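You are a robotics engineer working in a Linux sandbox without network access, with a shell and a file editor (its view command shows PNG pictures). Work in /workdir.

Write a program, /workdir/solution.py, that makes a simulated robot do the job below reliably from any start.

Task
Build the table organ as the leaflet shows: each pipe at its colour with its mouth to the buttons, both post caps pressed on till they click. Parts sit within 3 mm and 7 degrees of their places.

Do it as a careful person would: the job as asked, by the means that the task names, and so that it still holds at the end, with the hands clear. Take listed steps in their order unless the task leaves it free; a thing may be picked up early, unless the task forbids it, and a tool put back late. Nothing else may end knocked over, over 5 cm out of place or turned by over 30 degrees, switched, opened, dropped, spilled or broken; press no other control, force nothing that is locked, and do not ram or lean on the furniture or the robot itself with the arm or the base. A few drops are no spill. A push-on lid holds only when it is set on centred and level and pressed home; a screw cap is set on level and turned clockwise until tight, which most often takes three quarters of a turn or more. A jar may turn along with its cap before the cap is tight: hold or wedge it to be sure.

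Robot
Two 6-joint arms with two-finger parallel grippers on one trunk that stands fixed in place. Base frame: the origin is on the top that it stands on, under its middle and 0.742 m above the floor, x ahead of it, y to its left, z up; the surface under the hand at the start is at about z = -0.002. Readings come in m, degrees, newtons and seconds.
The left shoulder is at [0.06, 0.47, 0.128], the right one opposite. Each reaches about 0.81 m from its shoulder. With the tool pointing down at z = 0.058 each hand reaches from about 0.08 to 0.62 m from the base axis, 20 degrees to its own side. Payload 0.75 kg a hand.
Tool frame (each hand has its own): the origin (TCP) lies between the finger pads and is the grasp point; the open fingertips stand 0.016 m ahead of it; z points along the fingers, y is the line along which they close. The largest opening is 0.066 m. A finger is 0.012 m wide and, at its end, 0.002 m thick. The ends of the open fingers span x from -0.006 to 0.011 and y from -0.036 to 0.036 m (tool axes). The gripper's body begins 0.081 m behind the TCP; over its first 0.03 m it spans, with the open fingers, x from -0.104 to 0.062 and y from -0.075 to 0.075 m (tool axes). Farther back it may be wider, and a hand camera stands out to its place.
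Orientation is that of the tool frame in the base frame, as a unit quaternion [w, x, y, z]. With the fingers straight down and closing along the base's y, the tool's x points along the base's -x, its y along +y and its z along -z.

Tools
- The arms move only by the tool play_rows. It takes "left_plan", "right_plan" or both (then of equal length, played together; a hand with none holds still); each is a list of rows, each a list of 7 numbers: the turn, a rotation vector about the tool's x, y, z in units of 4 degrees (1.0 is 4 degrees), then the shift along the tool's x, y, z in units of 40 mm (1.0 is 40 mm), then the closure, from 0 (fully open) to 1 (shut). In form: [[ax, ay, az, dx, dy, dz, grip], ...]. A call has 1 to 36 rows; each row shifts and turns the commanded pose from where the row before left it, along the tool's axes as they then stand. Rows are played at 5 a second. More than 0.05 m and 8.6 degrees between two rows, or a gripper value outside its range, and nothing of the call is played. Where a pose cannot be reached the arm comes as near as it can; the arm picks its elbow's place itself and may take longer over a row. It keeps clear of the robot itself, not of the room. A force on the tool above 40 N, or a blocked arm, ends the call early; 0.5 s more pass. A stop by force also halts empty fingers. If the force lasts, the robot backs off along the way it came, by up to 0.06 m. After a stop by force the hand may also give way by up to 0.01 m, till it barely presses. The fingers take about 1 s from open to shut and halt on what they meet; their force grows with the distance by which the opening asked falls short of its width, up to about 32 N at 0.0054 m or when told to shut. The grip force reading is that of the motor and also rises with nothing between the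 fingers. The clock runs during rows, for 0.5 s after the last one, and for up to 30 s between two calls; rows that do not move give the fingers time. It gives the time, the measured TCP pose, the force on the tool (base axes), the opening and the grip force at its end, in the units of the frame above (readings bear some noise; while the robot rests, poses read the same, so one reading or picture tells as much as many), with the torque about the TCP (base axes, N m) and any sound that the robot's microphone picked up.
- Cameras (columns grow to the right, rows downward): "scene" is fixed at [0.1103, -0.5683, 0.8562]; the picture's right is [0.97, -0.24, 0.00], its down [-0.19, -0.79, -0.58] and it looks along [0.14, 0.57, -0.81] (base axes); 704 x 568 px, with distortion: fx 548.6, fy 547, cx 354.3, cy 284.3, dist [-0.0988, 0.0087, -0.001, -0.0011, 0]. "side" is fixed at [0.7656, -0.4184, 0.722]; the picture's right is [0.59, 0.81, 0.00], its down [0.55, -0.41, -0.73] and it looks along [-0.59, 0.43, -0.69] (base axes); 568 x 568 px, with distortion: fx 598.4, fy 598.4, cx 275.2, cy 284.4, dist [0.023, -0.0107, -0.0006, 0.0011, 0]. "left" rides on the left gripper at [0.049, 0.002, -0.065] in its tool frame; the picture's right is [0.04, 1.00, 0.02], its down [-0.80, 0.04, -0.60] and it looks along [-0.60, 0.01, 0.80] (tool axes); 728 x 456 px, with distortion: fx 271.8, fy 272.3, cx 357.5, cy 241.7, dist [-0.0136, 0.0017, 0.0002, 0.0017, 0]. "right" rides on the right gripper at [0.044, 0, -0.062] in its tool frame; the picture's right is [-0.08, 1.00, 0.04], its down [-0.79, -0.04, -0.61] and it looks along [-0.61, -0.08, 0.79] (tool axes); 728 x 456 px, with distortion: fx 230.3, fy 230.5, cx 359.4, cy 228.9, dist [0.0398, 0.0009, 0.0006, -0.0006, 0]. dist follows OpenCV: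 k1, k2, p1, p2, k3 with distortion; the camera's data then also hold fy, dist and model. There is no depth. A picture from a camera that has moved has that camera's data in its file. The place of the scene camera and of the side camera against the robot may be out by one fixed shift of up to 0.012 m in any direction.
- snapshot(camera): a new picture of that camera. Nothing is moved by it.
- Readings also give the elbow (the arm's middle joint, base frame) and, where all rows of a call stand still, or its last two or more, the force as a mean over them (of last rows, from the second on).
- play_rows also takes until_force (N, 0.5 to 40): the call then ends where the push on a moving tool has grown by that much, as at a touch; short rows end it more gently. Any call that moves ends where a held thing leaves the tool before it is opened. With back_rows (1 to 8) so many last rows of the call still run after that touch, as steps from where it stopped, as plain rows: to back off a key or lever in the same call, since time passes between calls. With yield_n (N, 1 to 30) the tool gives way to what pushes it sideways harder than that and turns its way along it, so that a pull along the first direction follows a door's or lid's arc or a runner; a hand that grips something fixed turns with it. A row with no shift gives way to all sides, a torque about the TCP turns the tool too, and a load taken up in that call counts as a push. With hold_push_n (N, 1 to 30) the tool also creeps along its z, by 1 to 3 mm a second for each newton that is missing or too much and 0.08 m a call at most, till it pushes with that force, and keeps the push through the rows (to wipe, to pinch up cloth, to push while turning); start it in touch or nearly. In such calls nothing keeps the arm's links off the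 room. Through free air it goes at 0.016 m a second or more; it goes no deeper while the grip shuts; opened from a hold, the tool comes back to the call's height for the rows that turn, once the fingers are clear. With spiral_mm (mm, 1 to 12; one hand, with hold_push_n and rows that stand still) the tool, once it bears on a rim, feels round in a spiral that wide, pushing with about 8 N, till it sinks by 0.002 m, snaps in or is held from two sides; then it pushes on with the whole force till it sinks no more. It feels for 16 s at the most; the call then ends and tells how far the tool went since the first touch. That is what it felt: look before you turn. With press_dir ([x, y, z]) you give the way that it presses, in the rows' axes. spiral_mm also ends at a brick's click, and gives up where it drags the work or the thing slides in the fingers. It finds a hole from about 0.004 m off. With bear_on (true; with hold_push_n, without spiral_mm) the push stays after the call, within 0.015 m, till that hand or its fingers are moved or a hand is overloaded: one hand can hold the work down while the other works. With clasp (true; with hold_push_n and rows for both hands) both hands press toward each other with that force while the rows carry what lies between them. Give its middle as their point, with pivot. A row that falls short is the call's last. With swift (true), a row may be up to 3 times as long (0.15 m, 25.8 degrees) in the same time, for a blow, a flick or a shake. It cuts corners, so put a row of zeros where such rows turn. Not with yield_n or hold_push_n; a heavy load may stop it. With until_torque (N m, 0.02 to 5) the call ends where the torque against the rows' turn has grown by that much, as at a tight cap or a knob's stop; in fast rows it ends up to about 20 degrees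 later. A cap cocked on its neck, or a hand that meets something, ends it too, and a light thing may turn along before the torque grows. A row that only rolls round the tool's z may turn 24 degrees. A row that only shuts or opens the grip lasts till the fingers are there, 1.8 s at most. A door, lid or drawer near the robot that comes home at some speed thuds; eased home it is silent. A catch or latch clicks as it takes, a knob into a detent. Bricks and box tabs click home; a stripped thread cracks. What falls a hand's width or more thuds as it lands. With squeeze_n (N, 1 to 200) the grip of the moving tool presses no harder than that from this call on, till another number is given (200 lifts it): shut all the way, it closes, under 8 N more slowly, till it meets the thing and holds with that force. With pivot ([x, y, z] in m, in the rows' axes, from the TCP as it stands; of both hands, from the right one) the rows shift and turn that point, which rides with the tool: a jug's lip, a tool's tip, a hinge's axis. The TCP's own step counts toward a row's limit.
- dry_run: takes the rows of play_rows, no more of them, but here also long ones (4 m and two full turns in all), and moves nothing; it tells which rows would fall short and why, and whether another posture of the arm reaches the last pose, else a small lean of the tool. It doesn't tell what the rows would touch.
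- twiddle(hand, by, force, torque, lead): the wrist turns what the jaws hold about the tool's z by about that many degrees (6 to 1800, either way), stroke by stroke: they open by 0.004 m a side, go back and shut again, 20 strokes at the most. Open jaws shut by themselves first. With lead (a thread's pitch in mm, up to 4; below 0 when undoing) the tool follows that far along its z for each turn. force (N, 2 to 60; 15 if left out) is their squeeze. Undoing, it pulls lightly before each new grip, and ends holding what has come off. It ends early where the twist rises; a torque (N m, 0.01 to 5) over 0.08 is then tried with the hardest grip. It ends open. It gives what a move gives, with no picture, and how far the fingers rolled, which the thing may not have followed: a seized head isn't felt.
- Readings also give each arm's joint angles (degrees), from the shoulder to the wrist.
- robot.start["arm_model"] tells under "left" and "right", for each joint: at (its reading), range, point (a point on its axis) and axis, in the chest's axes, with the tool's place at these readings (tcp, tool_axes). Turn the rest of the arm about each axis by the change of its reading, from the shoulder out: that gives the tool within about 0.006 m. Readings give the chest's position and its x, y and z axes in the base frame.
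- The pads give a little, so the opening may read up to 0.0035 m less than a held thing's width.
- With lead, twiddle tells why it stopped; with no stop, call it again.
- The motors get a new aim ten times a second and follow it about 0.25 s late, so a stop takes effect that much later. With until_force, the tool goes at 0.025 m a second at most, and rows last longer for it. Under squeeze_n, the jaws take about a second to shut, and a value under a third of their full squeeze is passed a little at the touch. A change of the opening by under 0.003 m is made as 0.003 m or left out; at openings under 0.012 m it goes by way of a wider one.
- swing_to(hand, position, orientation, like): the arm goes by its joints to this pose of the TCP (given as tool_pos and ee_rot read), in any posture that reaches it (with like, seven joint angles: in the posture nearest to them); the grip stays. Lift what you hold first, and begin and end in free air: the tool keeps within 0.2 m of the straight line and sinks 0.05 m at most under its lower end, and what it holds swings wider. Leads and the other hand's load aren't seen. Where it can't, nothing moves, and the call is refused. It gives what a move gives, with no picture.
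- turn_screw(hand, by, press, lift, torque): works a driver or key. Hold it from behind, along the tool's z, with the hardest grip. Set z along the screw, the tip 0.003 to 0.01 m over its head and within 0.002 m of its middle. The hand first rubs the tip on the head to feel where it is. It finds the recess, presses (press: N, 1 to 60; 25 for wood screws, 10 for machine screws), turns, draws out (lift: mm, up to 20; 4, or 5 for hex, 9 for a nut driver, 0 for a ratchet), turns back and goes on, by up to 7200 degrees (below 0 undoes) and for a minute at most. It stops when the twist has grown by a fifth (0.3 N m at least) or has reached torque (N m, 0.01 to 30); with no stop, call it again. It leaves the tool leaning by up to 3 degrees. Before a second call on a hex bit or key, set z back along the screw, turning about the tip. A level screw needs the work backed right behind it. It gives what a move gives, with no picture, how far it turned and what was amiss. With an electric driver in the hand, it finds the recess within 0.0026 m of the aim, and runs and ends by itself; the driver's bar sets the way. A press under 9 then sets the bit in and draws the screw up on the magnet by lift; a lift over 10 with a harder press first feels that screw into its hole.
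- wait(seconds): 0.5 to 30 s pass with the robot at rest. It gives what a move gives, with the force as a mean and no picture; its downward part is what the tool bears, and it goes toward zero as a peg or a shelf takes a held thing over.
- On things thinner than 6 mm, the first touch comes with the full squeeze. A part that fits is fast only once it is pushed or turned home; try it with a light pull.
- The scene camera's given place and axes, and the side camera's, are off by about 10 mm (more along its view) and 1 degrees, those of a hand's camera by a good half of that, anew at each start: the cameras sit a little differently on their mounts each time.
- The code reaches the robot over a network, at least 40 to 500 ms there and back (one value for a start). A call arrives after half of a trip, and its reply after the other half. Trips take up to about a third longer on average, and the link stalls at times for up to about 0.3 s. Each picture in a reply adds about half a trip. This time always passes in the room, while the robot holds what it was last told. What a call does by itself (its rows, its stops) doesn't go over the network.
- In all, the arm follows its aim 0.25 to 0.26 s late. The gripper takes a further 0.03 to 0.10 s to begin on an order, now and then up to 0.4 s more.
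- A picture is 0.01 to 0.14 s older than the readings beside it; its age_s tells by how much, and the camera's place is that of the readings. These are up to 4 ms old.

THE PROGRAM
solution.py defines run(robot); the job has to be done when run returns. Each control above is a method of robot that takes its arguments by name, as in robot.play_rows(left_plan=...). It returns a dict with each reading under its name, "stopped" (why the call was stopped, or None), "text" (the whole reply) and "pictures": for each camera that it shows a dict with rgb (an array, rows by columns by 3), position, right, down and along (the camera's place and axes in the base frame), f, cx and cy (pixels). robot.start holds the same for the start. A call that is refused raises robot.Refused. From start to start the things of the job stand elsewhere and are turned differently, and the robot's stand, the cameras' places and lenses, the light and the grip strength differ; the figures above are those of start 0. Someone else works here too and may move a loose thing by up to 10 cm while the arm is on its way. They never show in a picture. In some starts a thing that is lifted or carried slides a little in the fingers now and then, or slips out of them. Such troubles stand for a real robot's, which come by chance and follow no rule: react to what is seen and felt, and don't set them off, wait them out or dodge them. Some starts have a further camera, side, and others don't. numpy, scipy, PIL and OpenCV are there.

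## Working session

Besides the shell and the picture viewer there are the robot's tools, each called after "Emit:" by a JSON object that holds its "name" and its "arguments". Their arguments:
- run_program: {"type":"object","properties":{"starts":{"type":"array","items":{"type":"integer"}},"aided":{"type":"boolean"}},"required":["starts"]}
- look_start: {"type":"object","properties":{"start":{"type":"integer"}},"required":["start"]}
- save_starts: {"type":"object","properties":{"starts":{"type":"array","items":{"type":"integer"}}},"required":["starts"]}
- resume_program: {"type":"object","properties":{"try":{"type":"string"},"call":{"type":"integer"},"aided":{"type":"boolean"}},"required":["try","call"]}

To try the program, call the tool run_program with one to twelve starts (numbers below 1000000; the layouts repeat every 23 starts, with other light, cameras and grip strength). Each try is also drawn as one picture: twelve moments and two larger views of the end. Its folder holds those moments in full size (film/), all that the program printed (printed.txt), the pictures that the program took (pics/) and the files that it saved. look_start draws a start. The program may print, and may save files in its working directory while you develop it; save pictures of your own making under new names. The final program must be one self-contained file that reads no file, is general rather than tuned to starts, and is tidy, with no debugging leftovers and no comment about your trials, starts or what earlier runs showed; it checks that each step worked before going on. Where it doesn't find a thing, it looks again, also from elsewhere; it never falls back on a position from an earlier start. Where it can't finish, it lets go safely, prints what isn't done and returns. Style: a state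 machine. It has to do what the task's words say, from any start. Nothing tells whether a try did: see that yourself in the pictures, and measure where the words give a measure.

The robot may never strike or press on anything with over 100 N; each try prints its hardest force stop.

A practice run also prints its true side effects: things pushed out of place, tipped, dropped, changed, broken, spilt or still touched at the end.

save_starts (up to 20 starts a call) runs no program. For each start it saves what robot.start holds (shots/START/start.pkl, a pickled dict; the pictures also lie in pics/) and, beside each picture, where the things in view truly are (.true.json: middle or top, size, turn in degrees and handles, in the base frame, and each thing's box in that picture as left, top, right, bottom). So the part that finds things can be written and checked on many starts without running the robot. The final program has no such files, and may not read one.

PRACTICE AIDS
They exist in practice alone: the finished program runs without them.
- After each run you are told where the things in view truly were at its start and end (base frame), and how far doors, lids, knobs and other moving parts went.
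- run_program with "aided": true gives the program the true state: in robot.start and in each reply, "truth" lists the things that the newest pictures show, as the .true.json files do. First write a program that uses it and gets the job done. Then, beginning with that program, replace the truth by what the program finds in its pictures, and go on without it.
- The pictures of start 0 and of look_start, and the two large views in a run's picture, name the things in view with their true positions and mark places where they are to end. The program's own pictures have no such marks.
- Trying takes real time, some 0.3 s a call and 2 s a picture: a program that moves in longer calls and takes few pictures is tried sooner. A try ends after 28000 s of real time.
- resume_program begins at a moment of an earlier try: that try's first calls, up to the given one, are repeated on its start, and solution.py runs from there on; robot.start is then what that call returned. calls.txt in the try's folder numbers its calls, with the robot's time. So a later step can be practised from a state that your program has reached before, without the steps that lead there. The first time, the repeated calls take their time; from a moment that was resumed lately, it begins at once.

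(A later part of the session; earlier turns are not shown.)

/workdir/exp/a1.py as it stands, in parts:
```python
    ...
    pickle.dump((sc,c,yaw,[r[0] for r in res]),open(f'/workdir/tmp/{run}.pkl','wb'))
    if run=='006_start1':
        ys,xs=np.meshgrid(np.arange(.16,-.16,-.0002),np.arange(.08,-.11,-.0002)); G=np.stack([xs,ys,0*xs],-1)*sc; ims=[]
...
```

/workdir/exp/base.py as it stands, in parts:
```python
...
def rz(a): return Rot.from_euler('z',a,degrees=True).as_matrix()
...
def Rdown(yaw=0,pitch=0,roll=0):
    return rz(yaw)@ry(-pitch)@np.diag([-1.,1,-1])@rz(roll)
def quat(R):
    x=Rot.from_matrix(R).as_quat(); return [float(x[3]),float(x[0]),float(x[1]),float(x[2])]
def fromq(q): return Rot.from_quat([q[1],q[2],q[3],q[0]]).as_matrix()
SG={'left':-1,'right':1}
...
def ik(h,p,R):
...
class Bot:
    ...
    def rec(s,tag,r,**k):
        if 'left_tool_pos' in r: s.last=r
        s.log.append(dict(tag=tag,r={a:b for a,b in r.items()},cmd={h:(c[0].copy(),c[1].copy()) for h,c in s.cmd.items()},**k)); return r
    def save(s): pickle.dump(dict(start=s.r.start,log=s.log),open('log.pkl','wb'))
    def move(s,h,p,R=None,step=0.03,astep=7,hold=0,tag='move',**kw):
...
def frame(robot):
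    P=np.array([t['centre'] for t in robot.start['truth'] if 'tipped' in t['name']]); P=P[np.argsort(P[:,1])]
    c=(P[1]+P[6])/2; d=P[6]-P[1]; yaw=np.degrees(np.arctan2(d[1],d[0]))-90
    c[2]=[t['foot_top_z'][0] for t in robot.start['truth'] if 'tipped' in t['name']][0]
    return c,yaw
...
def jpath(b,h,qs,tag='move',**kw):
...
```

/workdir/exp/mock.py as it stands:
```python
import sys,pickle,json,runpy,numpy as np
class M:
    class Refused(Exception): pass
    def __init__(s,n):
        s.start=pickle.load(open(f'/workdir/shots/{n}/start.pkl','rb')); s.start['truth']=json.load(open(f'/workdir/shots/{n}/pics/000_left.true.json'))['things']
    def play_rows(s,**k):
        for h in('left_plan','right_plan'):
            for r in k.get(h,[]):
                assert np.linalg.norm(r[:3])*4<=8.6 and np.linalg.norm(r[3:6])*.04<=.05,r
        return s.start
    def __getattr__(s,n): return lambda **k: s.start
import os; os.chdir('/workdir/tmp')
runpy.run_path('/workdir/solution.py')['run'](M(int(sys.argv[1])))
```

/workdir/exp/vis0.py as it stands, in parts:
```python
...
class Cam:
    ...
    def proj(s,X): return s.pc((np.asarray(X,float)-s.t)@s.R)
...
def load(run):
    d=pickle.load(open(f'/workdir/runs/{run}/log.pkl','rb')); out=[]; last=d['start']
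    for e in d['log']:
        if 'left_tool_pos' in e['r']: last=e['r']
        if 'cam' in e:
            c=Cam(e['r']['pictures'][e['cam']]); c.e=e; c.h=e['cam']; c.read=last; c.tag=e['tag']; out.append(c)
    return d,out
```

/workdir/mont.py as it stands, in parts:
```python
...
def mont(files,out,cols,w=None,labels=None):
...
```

View /workdir/tmp/m1.png

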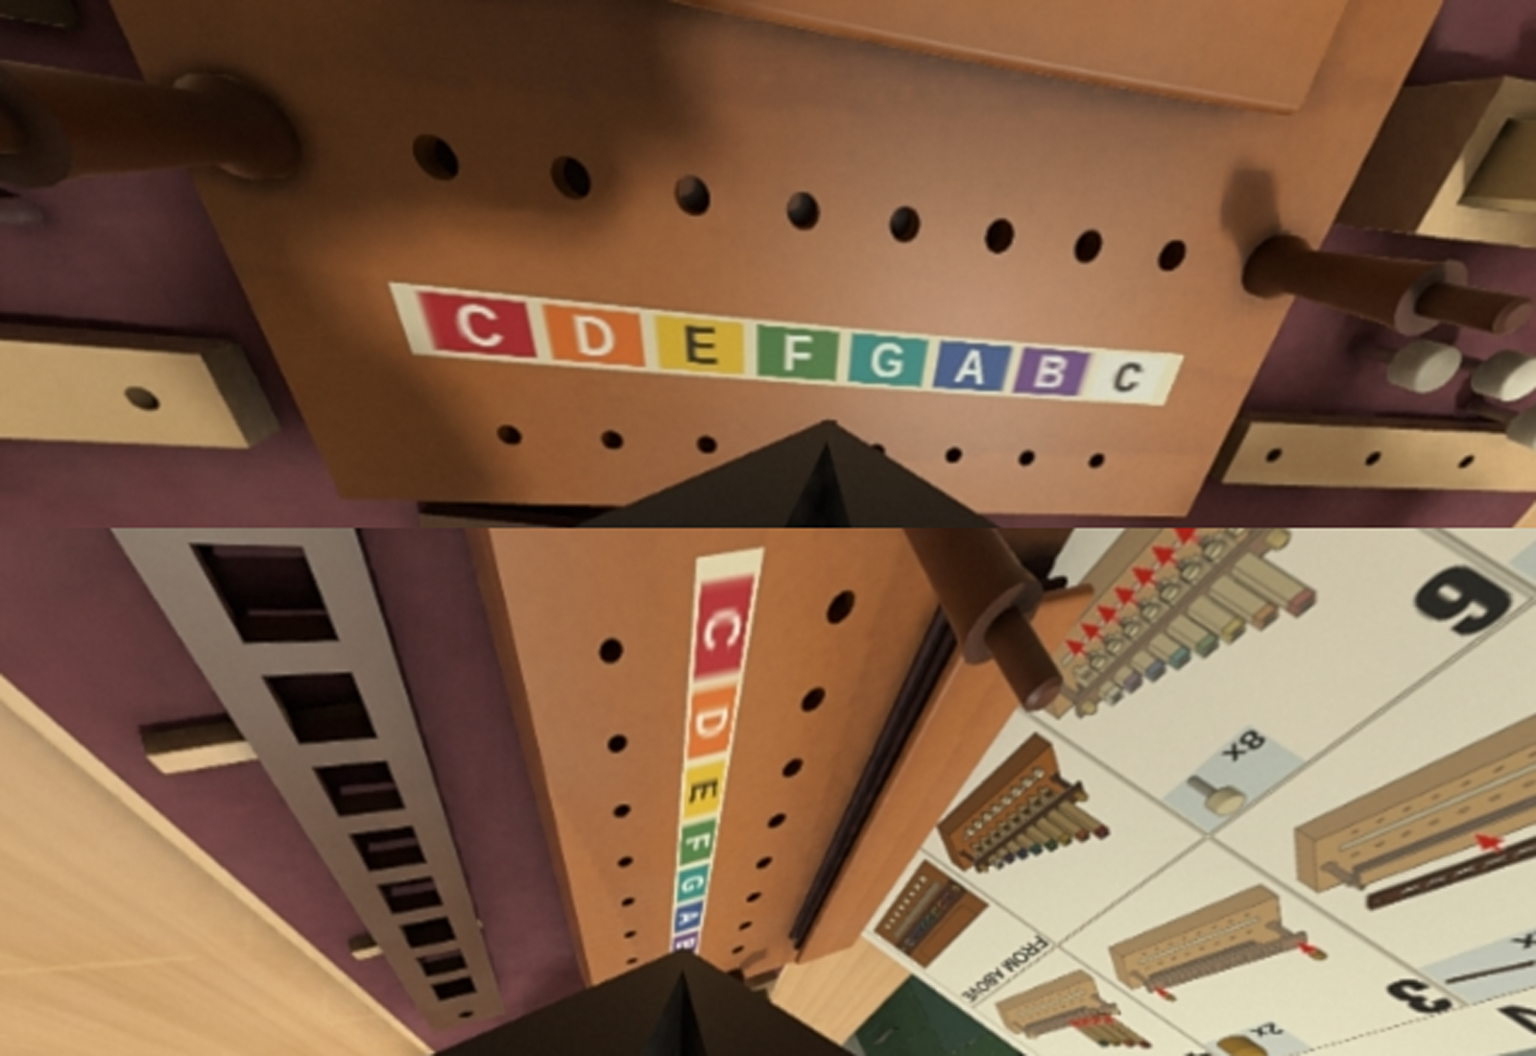

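```bash
cd /workdir/exp; cat /tmp/bash_jobs.1000/c8ab0c37763e/stdout; free -m; cat /sys/fs/cgroup/memory.max; df -h /workdir | tail -1
python3 - <<'E'
s=open('a1.py').read()
s=s[:s.index("    if run=='006_start1':")]
open('a1.py','w').write(s)
E
time timeout 300 python3 -u a1.py
```

```text
               total        used        free      shared  buff/cache   available
Mem:            3984         293        3673          13         235        3691
Swap:              0           0           0
/dev/vda        252G  2.0G   80G   3% /
006_start0 0.9687500000000001 41 [0.06733605 0.06758248 0.06780331] 0.10477876091764393
006_start1 1.0208333333333333 50 [0.06729496 0.06748892 0.06773262] 0.10850965389427894
006_start2 1.0 39 [0.06739455 0.06755516 0.06774014] 0.10308385884194074cat: /sys/fs/cgroup/memory.max: No such file or directory

real	0m7.407s
user	0m6.650s
sys	0m0.796s
```

```bash
cd /workdir/exp; cat > a2.py <<'E'
from vis0 import *
sc,c,yaw,cams=pickle.load(open('/workdir/tmp/006_start1.pkl','rb'))
ys,xs=np.meshgrid(np.arange(.16,-.16,-.00025),np.arange(.08,-.11,-.00025)); G=np.stack([xs,ys,0*xs],-1)*sc; S=0;W=0
for cam in cams:
    if cam.tag!='view': continue
    uv=cam.proj(G).astype(np.float32); im=cv2.remap(cam.rgb,uv[...,0],uv[...,1],cv2.INTER_CUBIC).astype(np.float32); w=((im.max(-1)>0)&(uv[...,1]<175))[...,None]/np.linalg.norm(G-cam.t,axis=-1)[...,None]**4; S=S+im*w; W=W+w
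cv2.imwrite('/workdir/tmp/m1.png',(S/(W+1e-6)).astype(np.uint8)[...,::-1])
E
python3 a2.py
cat > a3.py <<'E'
from vis0 import *
from base import *
np.set_printoptions(precision=2,suppress=True,linewidth=200)
def model(p,d): 
    y=(np.arange(8)-3.5)*p; return np.r_[np.c_[0*y,y,0*y],np.c_[0*y-d,y,0*y]]
for run in ['006_start1']:
    sc,c,yaw,cams=pickle.load(open(f'/workdir/tmp/{run}.pkl','rb'))
    for cam in cams:
        h=cam.h; p=np.array(cam.read[h+'_tool_pos']); q=np.array(cam.read[h+'_joint angles'])
        Rt=rz(yaw)@cam.R; tt=rz(yaw)@(cam.t-[.03,0,-.04])+c; dR=Rt@cam.R0.T; pt=tt+dR@(p-cam.t0)
        A=rz(SG[h]*q[0])
        print(h,cam.tag,cam.e.get('j',''),cam.e.get('sg',''),np.round(q[[0,1,3,4,5,6]]).astype(int),len(cam.idx),Rot.from_matrix(dR).as_rotvec(degrees=True)@A,np.round((pt-p)@A*1000,1))
E
python3 a3.py
```

```text
left view   [  55   21   71    7   63 -165] 12 [3.28 0.91 0.8 ] [ 2.4 -1.8 -4.5]
left view   [  66   27   53  -16   80 -132] 11 [2.99 0.03 1.62] [ 4.5 -1.2  0.1]
left view   [  57   43   37    4   92 -120] 15 [3.45 0.77 1.72] [ 4.5 -1.2 -4.1]
left view   [  56   41   27   -1  102 -100] 11 [3.63 0.3  2.45] [ 4.6 -3.1 -2.5]
left view   [ 66  36  43 -15  91 -92] 11 [ 3.16 -0.15  1.68] [ 5.9 -0.6 -0. ]
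left view   [ 74  29  52 -30  89 -81] 11 [ 3.32 -0.66  1.39] [ 7.3 -1.8  3.1]
left view   [ 57  36  45   2  90 -63] 12 [2.76 0.35 1.48] [ 6.2  1.6 -3. ]
left view   [ 68  25  71 -19  68 -62] 11 [ 2.64 -0.25  0.27] [ 7.8 -0.4  1.5]
left view   [ 80  22  83 -47  68 -42] 12 [ 2.26 -1.13 -0.75] [11.1 -1.8  6.4]
left view   [ 58  -9 122  -1  22 -33] 13 [ 1.43 -0.22 -1.77] [ 4.6 -2.6 -2.6]
left view   [ 66  18  79 -14  63  -7] 11 [ 2.62 -0.86 -0.04] [6.5 2.4 0.7]
left view   [ 59  28  46   1 102  -4] 11 [ 3.28 -0.68  2.06] [ 4.4  3.6 -3.1]
left view   [63 17 70 -5 76  2] 13 [ 2.77 -0.6   0.87] [ 5.2  4.8 -1.1]
left view   [ 70  20  75 -18  68  28] 14 [ 2.84 -1.09  0.14] [5.7 4.2 1.4]
left view   [62 37 46 -4 87 30] 14 [ 3.35 -0.85  1.38] [ 4.1  4.  -2.2]
left view   [62 13 74  2 72 76] 16 [ 3.05 -0.46  1.18] [ 1.8  5.7 -3.5]
left view   [ 80  22  65 -20  82  81] 16 [ 3.66 -1.2   0.83] [3.3 4.3 2.5]
left view   [ 69  46  26 -10 102  82] 16 [ 3.88 -0.8   2.24] [ 1.6  2.5 -1.3]
left view   [ 58   5  92  13  48 112] 12 [3.   0.33 0.55] [ 0.2 -0.  -6.4]
left view   [ 79  -1 114 -47  38 134] 16 [ 2.4  -1.23 -1.13] [ 4.8 -1.5  1.8]
left view   [ 74  16  82 -24  58 153] 12 [ 1.88 -0.91  0.06] [2.5 4.4 0.8]
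right view   [  55   10   84   -1   67 -163] 16 [ 3.05 -0.25 -3.23] [ 0.9 -5.  -0.1]
right view   [  56   28   58   -6   87 -109] 15 [ 2.34 -0.73 -3.  ] [-3.6 -3.4 -1.7]
right view   [ 62 -10 124 -35  26 -83] 16 [ 3.87 -1.06 -3.09] [-6.3 -6.4 -4.4]
right view   [ 65   1 107 -26  47 -53] 12 [ 3.35 -1.29 -3.24] [-7.5 -1.9 -5.7]
right view   [ 47  15  69   8  87 -43] 15 [ 2.64 -0.24 -3.01] [-5.4  1.1 -0.3]
right view   [ 51  12  88   3  65 -41] 12 [ 2.88 -0.28 -3.59] [-5.2  0.9 -1.7]
right view   [ 70 -14 126 -46  38 -38] 13 [ 3.44 -1.44 -2.9 ] [-8.8 -1.8 -6.4]
right view   [ 55  27  64  -1  86 -31] 11 [ 2.07 -0.7  -3.31] [-5.3  2.8 -1.1]
right view   [ 56  42  39  -2 102   9] 14 [ 1.51 -1.28 -3.14] [-3.2  4.8 -1.5]
right view   [ 71 -22 136 -45  34  21] 10 [ 2.92 -1.22 -3.67] [18.8 16.9 -6.5]
right view   [ 65  -4 106 -14  55  30] 16 [ 2.72 -1.11 -3.35] [-3.5  6.9 -3.9]
right view   [60 24 64 -5 86 56] 16 [ 2.12 -0.51 -3.19] [ 1.7  6.  -1.6]
right view   [ 73  13  79 -21  77  90] 16 [ 2.21 -1.14 -3.16] [ 2.9  5.7 -4.1]
right view   [ 61  27  52  -4  94 105] 14 [ 2.03 -0.33 -2.86] [ 4.9  3.4 -0.7]
right view   [ 57  33  55  -2  90 117] 10 [ 1.92 -0.23 -3.18] [ 5.5  1.3 -1.3]
right view   [ 66   9  94 -20  57 127] 12 [ 2.49 -1.15 -3.38] [ 2.2  2.3 -1.7]
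right view   [ 60  30  50  -2  90 142] 11 [ 2.63 -0.24 -2.85] [ 4.9 -1.1  0.6]
right view   [ 52  21  61   6  85 156] 14 [ 2.51 -0.46 -2.95] [ 2.5 -2.   1.3]
right view   [ 57  23  70  -2  73 158] 12 [ 2.6  -0.64 -3.27] [ 3.2 -2.3  0.4]
right back   [52 28 63  0 84 52] 13 [ 2.5  -0.06 -3.34] [ 2.1  4.2 -0.8]
right back 0 1 [52 29 63  0 84 52] 13 [ 2.36 -0.19 -3.34] [ 1.9  4.6 -0.7]
right back 0 -1 [51 29 63  0 84 52] 12 [ 2.31 -0.17 -3.33] [ 2.   4.6 -0.8]
right back 1 1 [51 30 62  0 84 52] 12 [ 2.32 -0.14 -3.36] [ 2.1  4.5 -0.8]
right back 1 -1 [51 28 62  0 84 52] 12 [ 2.35 -0.18 -3.33] [ 2.   4.4 -0.8]
right back 3 -1 [51 28 62  0 84 52] 12 [ 2.52 -0.15 -3.28] [ 2.2  4.1 -1. ]
right back 4 -1 [51 29 62  0 84 52] 12 [ 2.43 -0.15 -3.31] [ 2.1  4.4 -0.9]
right back 5 1 [51 29 62  0 84 52] 12 [ 2.47 -0.18 -3.33] [ 2.1  4.4 -0.9]
right back 5 -1 [51 29 63  0 84 52] 12 [ 2.43 -0.18 -3.32] [ 2.   4.3 -0.8]
right back 6 -1 [51 29 62  0 84 51] 12 [ 2.37 -0.2  -3.35] [ 2.1  4.7 -0.8]
```

View /workdir/tmp/m1.png

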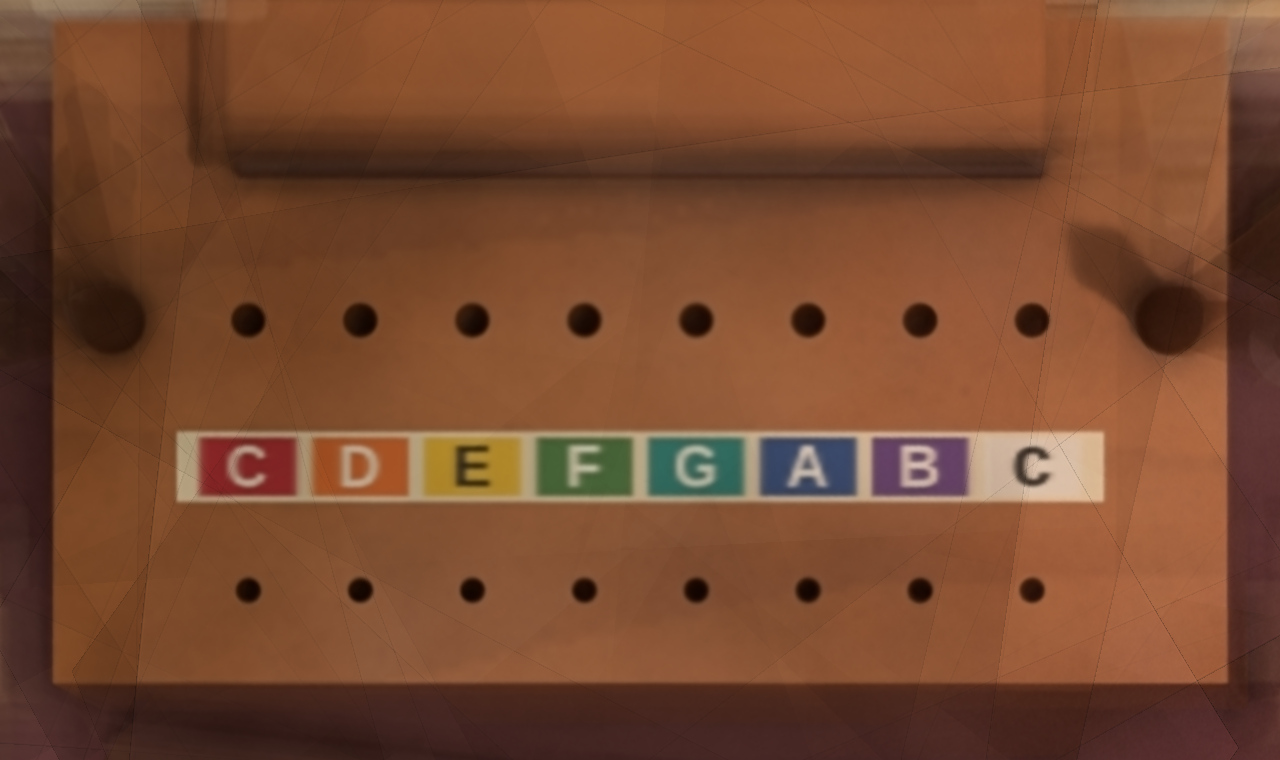

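```bash
cd /workdir/exp; cat > a4.py <<'E'
from vis0 import *
from base import *
np.set_printoptions(precision=2,suppress=True,linewidth=200)
def model(s): 
    y=(np.arange(8)-3.5)*.029; return s*np.r_[np.c_[0*y,y,0*y],np.c_[0*y-.07,y,0*y]]
def E(v): return Rot.from_rotvec(v).as_matrix()
AX=np.array([[0,0,1],[0,1,0],[0,1,0],[0,0,1],[0,1,0],[0,0,1.]])
OFF=np.array([[0,0,0],[0,0,0],[.05955,0,.3],[0,0,.2],[0,0,.1],[0,0,.1048],[0,0,.095]])
def chain(h,q,rot=np.zeros((6,3)),tr=np.zeros((7,3))):
    n=len(q); p=np.tile([.06,-SG[h]*.47,.128],(n,1)); R=np.tile(np.eye(3),(n,1,1)); P=[];A=[]
    for i in range(6):
        p=p+R@(OFF[i]+tr[i]); R=R@E(rot[i]); P.append(p); A.append(R@AX[i]); R=R@E(q[:,i:i+1]*AX[i])
    p=p+R@(OFF[6]+tr[6]); return p,R,np.array(P),np.array(A)
def grav(h,q):
    p,R,P,A=chain(h,q); com=[(1,.8,P[1]+(P[2]-P[1])*.68),(2,.79,P[2]+(P[4]-P[2])*.35),(3,.32,P[2]+(P[4]-P[2])*.84),(4,.41,P[4]+R[:,:,2]*.047),(5,.7,P[4]+R@[-.015,0,.115])]
    return np.array([sum(m*9.81*np.cross(c-P[j],[0,0,-1.]) for k,m,c in com if k>=j)*A[j] for j in range(6)]).sum(-1).T
def getq(cams,h):
    s=SG[h]; q=np.radians([np.array(c.read[h+'_joint angles'])[[0,1,3,4,5,6]]*[s,1,1,s,1,s] for c in cams]); return q
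if __name__=='__main__':
  for run in ['006_start0','006_start1','006_start2']:
    sc,c,yaw,allc=pickle.load(open(f'/workdir/tmp/{run}.pkl','rb'))
    for h in SG:
        cams=[k for k in allc if k.h==h]; q=getq(cams,h); pr=np.array([k.read[h+'_tool_pos'] for k in cams]); p0,R0,_,_=chain(h,q)
        tc=np.mean([R0[i].T@(k.t0-pr[i]) for i,k in enumerate(cams)],0); Rc=Rot.from_matrix([R0[i].T@k.R0 for i,k in enumerate(cams)]).mean().as_matrix()
        print(run,h,len(cams),'read-fk',(pr-p0).mean(0)*1e3,(pr-p0).std(0)*1e3,'truescale',sc*.96,'matz',c[2])
        G=grav(h,q)
        for name,w in [('off+cam',[1,0,0,0,0]),('+grav',[1,1,0,0,0]),('+grav+base',[1,1,1,0,0]),('+grav+base+len',[1,1,1,1,0]),('all',[1,1,1,1,1])]:
            def f(x):
                rot=np.zeros((6,3)); tr=np.zeros((7,3)); rot[0,:2]=x[23:25]*w[2]; tr[2,2]=x[25]*w[3]; tr[3,2]=x[26]*w[3]
                rot[1:]+=x[27:42].reshape(5,3)*w[4]; tr[1:6]+=x[42:57].reshape(5,3)*w[4]
                p,R,_,_=chain(h,q+x[11:17]+G*x[17:23]*w[1],rot,tr); M=model(x[4])@rz(np.degrees(x[3])).T+x[:3]; out=[]
                for i,k in enumerate(cams):
                    dR=R[i]@R0[i].T; k.R=dR@k.R0@E(x[5:8]); k.t=pr[i]+p[i]-p0[i]+dR@(k.t0-pr[i])+R[i]@x[8:11]; out.append((k.proj(M[k.idx])-k.uv).ravel())
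                return np.concatenate(out+[x[5:]*1.0])
            x0=np.zeros(57); x0[:5]=[*(c+rz(yaw)@[-.03,0,.04]),np.radians(yaw),sc*.96]
            if name!='off+cam': x0=r.x
            r=least_squares(f,x0,loss='soft_l1' if name=='off+cam' else 'cauchy',f_scale=.5,x_scale=.01,max_nfev=25); x=r.x
            print('  ',name,'med|r| %.3f'%np.median(np.abs(r.fun[:-52])),'chest',x[:3]*1e3,'%.2f %.4f'%(np.degrees(x[3]),x[4]),*(('cam',np.degrees(x[5:8]),x[8:11]*1e3,'off',np.degrees(x[11:17]),'g',np.degrees(x[17:23])) if name=='+grav' else ()))
E
timeout 550 python3 -u a4.py
```

```text
006_start0 left 20 read-fk [-0.05 -0.09  0.12] [0.29 0.24 0.27] truescale 0.93 matz 0.005
   off+cam med|r| 0.121 chest [343.23 -18.27  47.6 ] 5.41 0.9273
   +grav med|r| 0.106 chest [358.06  -9.61  47.24] 7.20 0.9267 cam [ 0.67 -1.18  2.01] [-10.87   4.43   9.16] off [ 1.11  0.36  0.08  0.44  0.52 -2.68] g [-0.   -0.01 -0.05 -0.08  0.04  0.72]
   +grav+base med|r| 0.106 chest [357.59  -9.56  47.62] 7.16 0.9268
   +grav+base+len med|r| 0.105 chest [396.55 -96.41  34.32] 6.02 1.0831
   all med|r| 0.091 chest [ 421.66 -103.14   32.2 ] 7.58 1.1149
006_start0 right 21 read-fk [ 0.05 -0.05  0.09] [0.21 0.29 0.23] truescale 0.93 matz 0.005
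   off+cam med|r| 0.138 chest [361.13 -26.29  47.96] 4.18 0.9289
   +grav med|r| 0.127 chest [373.04 -33.52  47.56] 2.63 0.9297 cam [-0.04 -1.1   1.09] [ 1.3  -1.06 -2.62] off [-2.76  0.55 -0.5  -1.53  0.87 -2.17] g [ 0.   -0.02 -0.01 -0.14  0.08  0.64]
   +grav+base med|r| 0.126 chest [371.48 -32.57  47.58] 2.82 0.9299
   +grav+base+len med|r| 0.121 chest [403.82  18.27  38.65] 3.13 1.0342
   all med|r| 0.105 chest [384.59  50.93  37.77] 6.34 1.0648
006_start1 left 21 read-fk [-0.01  0.01  0.04] [0.3  0.18 0.3 ] truescale 0.9799999999999999 matz 0.006
   off+cam med|r| 0.141 chest [413.   -17.05  49.01] 4.82 0.9775
   +grav med|r| 0.129 chest [399.6  -26.58  49.15] 3.25 0.9777 cam [-0.01  5.99 -8.72] [-1.73 -5.66 -0.22] off [ 0.3   0.52  0.06  3.86 -0.02  8.48] g [ 0.   -0.01 -0.04 -0.1  -0.1   1.04]
   +grav+base med|r| 0.119 chest [417.   -13.6   49.54] 5.35 0.9772
   +grav+base+len med|r| 0.121 chest [422.77 -57.36  44.78] 3.44 1.0399
   all med|r| 0.103 chest [439.47 -50.66  45.15] 5.07 1.0489
006_start1 right 29 read-fk [-0.07  0.05  0.09] [0.26 0.22 0.28] truescale 0.9799999999999999 matz 0.006
   off+cam med|r| 0.137 chest [376.37 -28.3   48.44] 3.41 0.9781
   +grav med|r| 0.125 chest [341.88  -5.6   48.42] 7.79 0.9781 cam [-0.08 -1.73  2.47] [ 2.97  7.14 -0.47] off [ 5.17  0.02  0.56  2.15 -0.42 -0.42] g [-0.    0.   -0.09  0.05  0.12  0.15]
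   +grav+base med|r| 0.121 chest [322.1    5.89  48.65] 10.22 0.9784
   +grav+base+len med|r| 0.115 chest [331.29  24.02  45.8 ] 10.27 1.0150
   all med|r| 0.109 chest [330.2   31.76  46.8 ] 10.84 1.0263
006_start2 left 24 read-fk [-0.11 -0.05  0.13] [0.3  0.22 0.35] truescale 0.96 matz 0.002
   off+cam med|r| 0.111 chest [405.67  26.37  46.11] 16.93 0.9622
   +grav med|r| 0.104 chest [409.51  29.47  45.77] 17.43 0.9626 cam [-0.4  -2.31  3.49] [-2.32  4.21  2.74] off [ 3.93 -0.2   0.19  0.08  0.01 -4.08] g [ 0.    0.01 -0.05  0.05  0.14  0.63]
   +grav+base med|r| 0.106 chest [410.43  30.3   45.82] 17.57 0.9623
   +grav+base+len med|r| 0.102 chest [456.14 -19.13  36.39] 18.00 1.0765
   all med|r| 0.095 chest [477.96 -27.    33.33] 19.05 1.1097
006_start2 right 15 read-fk [ 0.1  -0.01  0.13] [0.24 0.16 0.36] truescale 0.96 matz 0.002
   off+cam med|r| 0.283 chest [385.74 -34.12  49.79] 11.64 0.9627
   +grav med|r| 0.214 chest [415.12 -56.67  47.15] 7.42 0.9630 cam [ 0.73 -1.27  1.84] [ 1.98  0.37 -5.25] off [-4.76  1.17  0.72 -3.38  4.06 -1.03] g [ 0.   -0.05 -0.22 -0.36 -0.11  1.18]
   +grav+base med|r| 0.163 chest [438.59 -78.14  47.51] 4.00 0.9623
   +grav+base+len med|r| 0.169 chest [528.8  -37.77  34.54] 0.75 1.1257
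   all med|r| 0.124 chest [523.36 -75.26  34.66] -1.61 1.0775
```

```bash
cd /workdir/exp; cat > a5.py <<'E'
from a4 import *
import json
out={}
for run in ['006_start0','006_start1','006_start2']:
    sc,c,yaw,allc=pickle.load(open(f'/workdir/tmp/{run}.pkl','rb')); D={}
    for h in SG:
        cams=[k for k in allc if k.h==h]; q=getq(cams,h); pr=np.array([k.read[h+'_tool_pos'] for k in cams]); p0,R0,_,_=chain(h,q); D[h]=cams,q,pr,p0,R0,grav(h,q)
    for gw in (0,1):
        def f(x):
            M=model(x[4])@rz(np.degrees(x[3])).T+x[:3]; out=[]; pri=[]
            for n,h in enumerate(SG):
                y=x[5+15*n:20+15*n]; cams,q,pr,p0,R0,G=D[h]; p,R,_,_=chain(h,q+y[6:12]+gw*G*[0,y[12],y[13],y[14],y[14],0])
                for i,k in enumerate(cams):
                    dR=R[i]@R0[i].T; k.R=dR@k.R0@E(y[:3]); k.t=pr[i]+p[i]-p0[i]+dR@(k.t0-pr[i])+R[i]@y[3:6]; k.res=k.proj(M[k.idx])-k.uv; out.append(k.res.ravel())
                pri+=[y[:3]/.007*.4,y[3:6]/.004*.4,y[6:]/.06*.4]
            return np.concatenate(out+pri)
        x0=np.zeros(35); x0[:5]=[*(c+rz(yaw)@[-.03,0,.04]),np.radians(yaw),sc*.96]
        r=least_squares(f,x0,loss='soft_l1',f_scale=.5,x_scale=.01,max_nfev=25); r=least_squares(f,r.x,loss='cauchy',f_scale=.8,x_scale=.01,max_nfev=25); x=r.x; f(x)
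        print(run,gw,'%.3f'%np.median(np.abs(r.fun[:-30])),'chest',x[:3]*1e3,'%.2f %.4f'%(np.degrees(x[3]),x[4]),'holders in chest frame',(c-x[:3])@rz(np.degrees(x[3]))/x[4]*1e3,'%.2f'%yaw)
        for n,h in enumerate(SG):
            y=x[5+15*n:20+15*n]; print('   ',h,'cam',np.degrees(y[:3]),y[3:6]*1e3,'off',np.degrees(y[6:12]),np.degrees(y[12:]))
        if gw==0:
            out[int(run[-1])]=x.tolist(); pickle.dump((x,[k for k in allc if np.abs(k.res).mean()<1]),open(f'/workdir/tmp/{run}c.pkl','wb'))
open('cal.py','w').write('CAL='+repr(out)+'\n')
E
python3 a5.py
cat > a6.py <<'E'
from a4 import *
sys.path.insert(0,'..'); from mont import mont
ims=[]
for run in ['006_start0','006_start1','006_start2']:
    x,cams=pickle.load(open(f'/workdir/tmp/{run}c.pkl','rb')); s=x[4]; cand=[]
    for sg in (1,-1):
        P=x[:3]+rz(np.degrees(x[3]))@[0,sg*.137*s,0]
        for k in cams:
            uv=k.proj([P,P+[0,0,.09]]); d=P+[0,0,.06]-k.t
            if uv.min()>5 and uv[:,0].max()<720 and uv[:,1].max()<215: cand.append((np.linalg.norm(uv[0]-uv[1])*np.hypot(*d[:2])/np.linalg.norm(d),k,P))
    for _,k,P in sorted(cand,key=lambda c:-c[0])[:2]:
        d=P-k.t; u=np.cross(d,[0,0,1]); u/=np.linalg.norm(u)
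        a,z=np.meshgrid(np.arange(-.015,.015,.000125),np.arange(.09,-.01,-.000125)); uv=k.proj(P+s*(a[...,None]*u+z[...,None]*[0,0,1])).astype(np.float32)
        im=(255*(cv2.remap(k.rgb,uv[...,0],uv[...,1],cv2.INTER_CUBIC)[...,::-1]/255)**.6).astype(np.uint8).copy()
        for m in range(0,90,10): cv2.line(im,(0,720-m*8),(30,720-m*8),(0,255,255)); cv2.putText(im,str(m),(0,718-m*8),0,.4,(0,255,255))
        ims.append(im)
mont(ims,'/workdir/tmp/m1.png',6)
E
python3 a6.py
cat > e3.py <<'E'
def run(robot):
    b=Bot(robot); c,yaw=frame(robot)
    def swing(h,p,R): b.cmd[h]=(np.array(p),R); b.rec('swing',robot.swing_to(hand=h,position=list(map(float,p)),orientation=quat(R)),hand=h)
    swing('right',(0.22,-0.36,0.27),Rdown()); h='left'
    p=c+rz(yaw)@[-0.08,0.05,0.13]; R=Rdown(-50,5,-50); swing(h,p+[0,0,.05],R); b.move(h,p); q0=ik(h,p,R)
    for j,amp,st in ((4,.9,.15),(5,.9,.15),(6,1.2,.3),(0,.9,.15),(1,1.5,.25),(3,1.5,.25)):
        n=round(amp/st)
        for k in [*range(1,n+1),*range(n-1,-n-1,-1),*range(-n+1,1)]:
            q=q0.copy(); q[j]+=k*st; qa=ik(h,*b.cmd[h]); jpath(b,h,[(q+qa)/2,q,q,q],tag=f'j{j}')
    d=np.array([.6,-1,0,-1,.6,.6,.6])*2.0
    for n in (10,25):
        for k in range(6):
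            jpath(b,h,[q0+d*f for f in (.3,.7,1,*(np.linspace(1,0,n)**2))],tag=f'slow{n}')
    b.save()
E
cd ..; cat exp/base.py exp/e3.py > solution.py; python3 exp/mock.py 1
```

```text
006_start0 0 0.132 chest [346.23 -16.51  47.41] 5.93 0.9282 holders in chest frame [ 35.51   0.11 -45.69] 5.98
    left cam [0.64 0.17 0.11] [-10.63   2.97   9.1 ] off [-0.28  0.12 -0.07  0.44  0.49 -0.46] [ 0. -0. -0.]
    right cam [-0.13 -0.18 -0.04] [ 1.25 -2.3  -2.03] off [ 0.65  0.25 -0.36 -1.56  0.85 -0.6 ] [0. 0. 0.]
006_start0 1 0.121 chest [346.73 -16.24  47.3 ] 5.94 0.9281 holders in chest frame [ 34.95  -0.13 -45.57] 5.98
    left cam [0.63 0.16 0.15] [-10.57   2.91   9.04] off [-0.23  0.28  0.01  0.46  0.53 -0.46] [-0.01 -0.03 -0.02]
    right cam [-0.15 -0.18 -0.07] [ 1.3  -2.26 -1.9 ] off [ 0.6   0.44 -1.   -1.54  0.88 -0.63] [-0.01  0.1  -0.04]
006_start1 0 0.148 chest [386.1  -35.45  48.37] 2.04 0.9782 holders in chest frame [ 33.05  -2.76 -43.32] 1.92
    left cam [-0.39 -0.23 -0.73] [-1.39  2.65  0.29] off [-1.25  0.33 -0.03  3.85 -0.1  -1.96] [0. 0. 0.]
    right cam [-0.16 -0.17  0.24] [ 3.17  4.29 -0.74] off [-0.47  0.08  0.06  2.16 -0.4   2.42] [0. 0. 0.]
006_start1 1 0.143 chest [386.53 -35.57  48.27] 2.01 0.9782 holders in chest frame [ 32.61  -2.61 -43.21] 1.92
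    left cam [-0.45 -0.17 -0.77] [-1.15  2.49  0.13] off [-1.21  0.63  0.02  3.85 -0.06 -1.83] [-0.02 -0.03 -0.07]
    right cam [-0.17 -0.16  0.21] [ 3.23  4.3  -0.67] off [-0.51  0.15 -0.19  2.16 -0.39  2.43] [-0.    0.04 -0.  ]
006_start2 0 0.194 chest [353.9   -9.84  44.44] 10.84 0.9627 holders in chest frame [ 60.26  13.15 -44.08] 13.47
    left cam [-0.42 -0.14  0.04] [-1.93  0.75  2.86] off [-3.    0.07 -0.14  0.05 -0.03 -0.33] [-0. -0. -0.]
    right cam [0.69 0.49 0.34] [ 2.38 -1.08 -2.8 ] off [ 3.28  0.88 -0.66 -3.05  3.94  5.51] [0. 0. 0.]
006_start2 1 0.177 chest [359.87  -6.41  43.41] 11.49 0.9620 holders in chest frame [ 53.66  10.2  -43.04] 13.47
    left cam [-0.45 -0.13  0.05] [-1.94  0.7   3.82] off [-2.29  0.18 -0.29  0.05 -0.06 -0.29] [-0.01  0.03  0.11]
    right cam [ 0.67 -0.15 -0.03] [ 2.39  0.84 -5.38] off [ 2.69  4.31 -7.82 -2.68  4.12  4.25] [-0.21  1.14 -1.69]
```

View /workdir/tmp/m1.png

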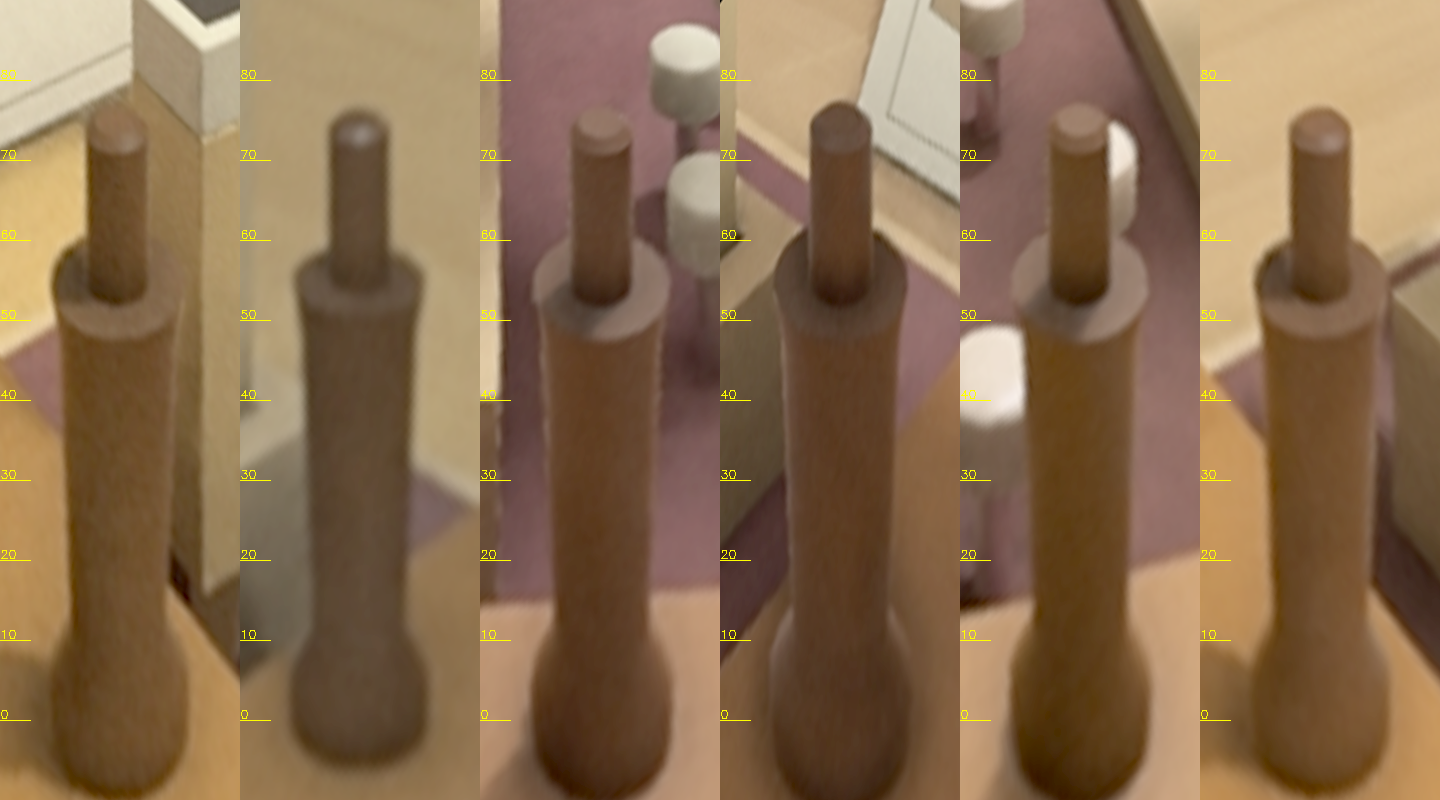

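Emit:
{"name": "run_program", "arguments": {"starts": [1], "aided": true}}

```text
start 1: the program ran to its end; ended at 277 s after 151 calls; force stops 0; side effects: none; picture: runs/007_start1/film.png
truly, at the start (base frame, m): pipe rack middle [0.236, -0.04, 0.018], turned 85.0 degrees; red tipped pipe middle [0.431, -0.404, 0.098], turned -82.0 degrees; organ button middle [0.35, 0.179, 0.024], turned -50.0 degrees; orange tipped pipe middle [0.407, 0.33, 0.089], turned 7.0 degrees; organ button middle [0.27, 0.237, 0.024], turned -169.0 degrees; yellow tipped pipe middle [0.429, -0.35, 0.082], turned 92.0 degrees; organ button middle [0.352, 0.289, 0.024], turned -105.0 degrees; green tipped pipe middle [0.426, -0.242, 0.078], turned -4.0 degrees; organ button middle [0.262, 0.378, 0.017], turned -139.0 degrees; teal tipped pipe middle [0.41, 0.222, 0.071], turned 92.0 degrees; organ button middle [0.364, -0.273, 0.024], turned -137.0 degrees; blue tipped pipe middle [0.412, 0.168, 0.066], turned -90.0 degrees; organ button middle [0.365, -0.317, 0.024], turned 141.0 degrees; purple tipped pipe middle [0.408, 0.276, 0.061], turned 92.0 degrees; organ button middle [0.345, -0.355, 0.024], turned -100.0 degrees; white tipped pipe middle [0.427, -0.296, 0.058], turned -92.0 degrees
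truly, at the end (base frame, m): pipe rack middle [0.236, -0.04, 0.018], turned 85.0 degrees; red tipped pipe middle [0.431, -0.404, 0.098], turned -82.0 degrees; organ button middle [0.35, 0.179, 0.024], turned -50.0 degrees; orange tipped pipe middle [0.407, 0.33, 0.089], turned 7.0 degrees; organ button middle [0.27, 0.237, 0.024], turned -169.0 degrees; yellow tipped pipe middle [0.429, -0.35, 0.082], turned 92.0 degrees; organ button middle [0.352, 0.289, 0.024], turned -105.0 degrees; green tipped pipe middle [0.426, -0.242, 0.078], turned -4.0 degrees; organ button middle [0.262, 0.378, 0.017], turned -139.0 degrees; teal tipped pipe middle [0.41, 0.222, 0.071], turned 92.0 degrees; organ button middle [0.364, -0.273, 0.024], turned -137.0 degrees; blue tipped pipe middle [0.412, 0.168, 0.066], turned -90.0 degrees; organ button middle [0.365, -0.317, 0.024], turned 141.0 degrees; purple tipped pipe middle [0.408, 0.276, 0.061], turned 92.0 degrees; organ button middle [0.345, -0.355, 0.024], turned -100.0 degrees; white tipped pipe middle [0.427, -0.296, 0.058], turned -92.0 degrees
```

```bash
cd /workdir/exp; cat > a7.py <<'E'
from a4 import *
def estq(h,r):
    q0=np.array(r[h+'_joint angles']); I=[0,1,3,4,5,6]; s=SG[h]; sg=np.array([s,1,1,s,1,s])
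    def f(x):
        p,R,P,_=chain(h,np.radians([x*sg]))
        return np.r_[(x-q0[I])/.03,(p[0]-r[h+'_tool_pos'])/.00012,(P[2,0]-r[h+'_elbow'])/.00012,Rot.from_matrix(R[0].T@fromq(r[h+'_ee_rot'])).as_rotvec(degrees=True)/.04]
    return least_squares(f,q0[I]).x
def tau(h,r):
    s=SG[h]; sg=np.array([s,1,1,s,1,s]); p,R,P,A=chain(h,np.radians([np.array(r[h+'_joint angles'])[[0,1,3,4,5,6]]*sg]))
    return sg*((np.cross(p[0]-P[:,0],r[h+'_force'])+r[h+'_moment'])*A[:,0]).sum(-1)
if __name__=='__main__':
    d=pickle.load(open('/workdir/runs/007_start1/log.pkl','rb')); h='left'; I=[0,1,3,4,5,6]
    L=[(e['tag'],ik(h,*e['cmd'][h])[I],estq(h,e['r']),tau(h,e['r'])) for e in d['log'][2:]]; q0=L[0][1]
    print(q0,L[0][2]-q0)
    for n,j in enumerate(I):
        S=[l for l in L if l[0]==f'j{j}']; print(j,'cmd',np.array([l[1][n]-q0[n] for l in S])); print('  act',np.array([l[2][n]-q0[n] for l in S]))
        k=np.polyfit([l[2][n]-l[1][n] for l in L],[l[3][n] for l in L],1); print('  kp',k[0]*57.3,'zero at',-k[1]/k[0],'others move',np.ptp([l[2] for l in S],axis=0))
    for l in L:
        if 'slow' in l[0]: print(l[0],l[2]-l[1])
    print(d['log'][5]['r']['text'])
E
python3 a7.py
```

```text
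[59.24 34.64 56.5  -0.81 83.93 59.29] [0.16 1.6  0.3  0.29 0.06 0.12]
0 cmd [ 0.15  0.3   0.45  0.6   0.75  0.9   0.75  0.6   0.45  0.3   0.15 -0.   -0.15 -0.3  -0.45 -0.6  -0.75 -0.9  -0.75 -0.6  -0.45 -0.3  -0.15 -0.  ]
  act [ 0.1   0.12  0.26  0.26  0.4   0.44  0.44  0.43  0.43  0.42  0.42  0.35  0.21  0.06 -0.04 -0.18 -0.31 -0.39 -0.39 -0.4  -0.4  -0.41 -0.4  -0.38]
  kp 31.896404329093176 zero at -0.05859523521815817 others move [0.85 0.07 0.27 0.19 0.65 0.29]
1 cmd [ 0.25  0.5   0.75  1.    1.25  1.5   1.25  1.    0.75  0.5   0.25  0.   -0.25 -0.5  -0.75 -1.   -1.25 -1.5  -1.25 -1.   -0.75 -0.5  -0.25  0.  ]
  act [1.52 1.51 1.53 1.51 1.54 1.81 1.81 1.78 1.78 1.77 1.77 1.76 1.78 1.57 1.53 1.22 1.03 0.8  0.67 0.67 0.68 0.68 0.68 0.8 ]
  kp 33.72654812026696 zero at 1.1291335083962586 others move [0.12 1.15 0.84 0.37 0.93 0.23]
3 cmd [ 0.25  0.5   0.75  1.    1.25  1.5   1.25  1.    0.75  0.5   0.25 -0.   -0.25 -0.5  -0.75 -1.   -1.25 -1.5  -1.25 -1.   -0.75 -0.5  -0.25 -0.  ]
  act [ 0.58  0.99  1.2   1.35  1.51  1.8   1.8   1.81  1.56  0.85  0.86  0.75  0.29  0.01 -0.15 -0.76 -0.77 -0.76 -0.8  -0.8  -0.1  -0.11  0.54  0.56]
  kp 28.04917737437715 zero at 1.300426752265079 others move [0.03 0.18 2.61 0.37 1.12 0.32]
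4 cmd [ 0.15  0.3   0.45  0.6   0.75  0.9   0.75  0.6   0.45  0.3   0.15  0.   -0.15 -0.3  -0.45 -0.6  -0.75 -0.9  -0.75 -0.6  -0.45 -0.3  -0.15  0.  ]
  act [ 0.34  0.32  0.52  0.52  0.7   0.7   0.7   0.7   0.72  0.38  0.38  0.35  0.01  0.01  0.01 -0.38 -0.38 -0.72 -0.73 -0.61 -0.61 -0.61 -0.09 -0.09]
  kp 14.655826587106638 zero at -0.007913089306086196 others move [0.06 0.03 0.26 1.44 0.36 0.21]
5 cmd [ 0.15  0.3   0.45  0.6   0.75  0.9   0.75  0.6   0.45  0.3   0.15  0.   -0.15 -0.3  -0.45 -0.6  -0.75 -0.9  -0.75 -0.6  -0.45 -0.3  -0.15  0.  ]
  act [-0.32  0.59  0.66  0.66  0.43  0.43  0.43  0.36  0.47  0.77  0.77  0.03  0.03 -0.21 -0.2  -0.52 -0.52 -0.77 -0.94 -0.55 -0.52 -0.66 -0.15 -0.15]
  kp 86.207765493654 zero at 0.18604905486242804 others move [0.03 0.04 0.14 0.3  1.71 0.14]
6 cmd [ 0.3  0.6  0.9  1.2  0.9  0.6  0.3 -0.  -0.3 -0.6 -0.9 -1.2 -0.9 -0.6 -0.3 -0. ]
  act [-0.06 -0.06  0.53  1.12  1.12  0.7   0.7   0.32  0.32 -0.31 -0.65 -0.65 -0.65 -0.65 -0.41 -0.2 ]
  kp 5.046276387902037 zero at -0.1628760483406553 others move [0.02 0.08 0.44 0.16 0.79 1.78]
slow10 [ 0.23  0.55  0.26  0.39 -0.23  0.1 ]
slow10 [ 0.21  0.25  0.57  0.27 -0.22 -0.01]
slow10 [ 0.29  0.02  1.25  0.2  -0.64  0.09]
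slow10 [ 0.23  0.21  0.98  0.41 -0.44 -0.07]
slow10 [ 0.15  0.06  1.08  0.49 -0.5  -0.1 ]
slow10 [ 0.13 -0.02  1.18  0.51 -0.62 -0.17]
slow25 [ 0.29 -0.03  1.48  0.36 -0.77 -0.08]
slow25 [ 0.29 -0.03  1.41  0.28 -0.85 -0.08]
slow25 [ 0.27 -0.16  1.81  0.19 -1.24 -0.15]
slow25 [ 0.13  0.06  1.95  0.3  -1.12 -0.26]
slow25 [-0.01  0.34  1.48  0.58 -1.05 -0.5 ]
slow25 [-0.01  0.31  1.71  0.68 -1.22 -0.5 ]
time_s: 8.9
left_tool_pos: [0.3329, 0.0102, 0.1177]
left_ee_rot: [0.015, 0.0, 1.0, -0.02]
left_force: [1.0, -3.8, 0.1]
left_mean force: [1.61, -3.52, -0.99]
left_moment: [-0.03, -0.06, 0.05]
left_opening: 0.0659
left_gripper_force: 0.0
left_joint angles: [59.4, 36.3, 0.0, 57.1, -0.3, 83.8, 59.4]
left_elbow: [0.1751, 0.2761, 0.3351]
right_tool_pos: [0.2211, -0.3583, 0.2678]
right_ee_rot: [-0.003, -0.002, 1.0, -0.004]
right_force: [2.1, 2.8, 3.0]
right_mean force: [2.01, 3.18, 2.91]
right_moment: [-0.02, -0.04, -0.09]
right_opening: 0.0659
right_gripper_force: 0.1
right_joint angles: [34.9, -29.9, 0.0, 110.3, -0.1, 100.2, 34.6]
right_elbow: [-0.0201, -0.5261, 0.418]
left joints allow a turn about the tool's z of: [230.0, -110.0]
chest position: [0.0001, -0.0, 0.1279]
chest axes: [[1.0, 0.0, 0.0], [0.0, 1.0, 0.0], [0.0, 0.0, 1.0]]
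```

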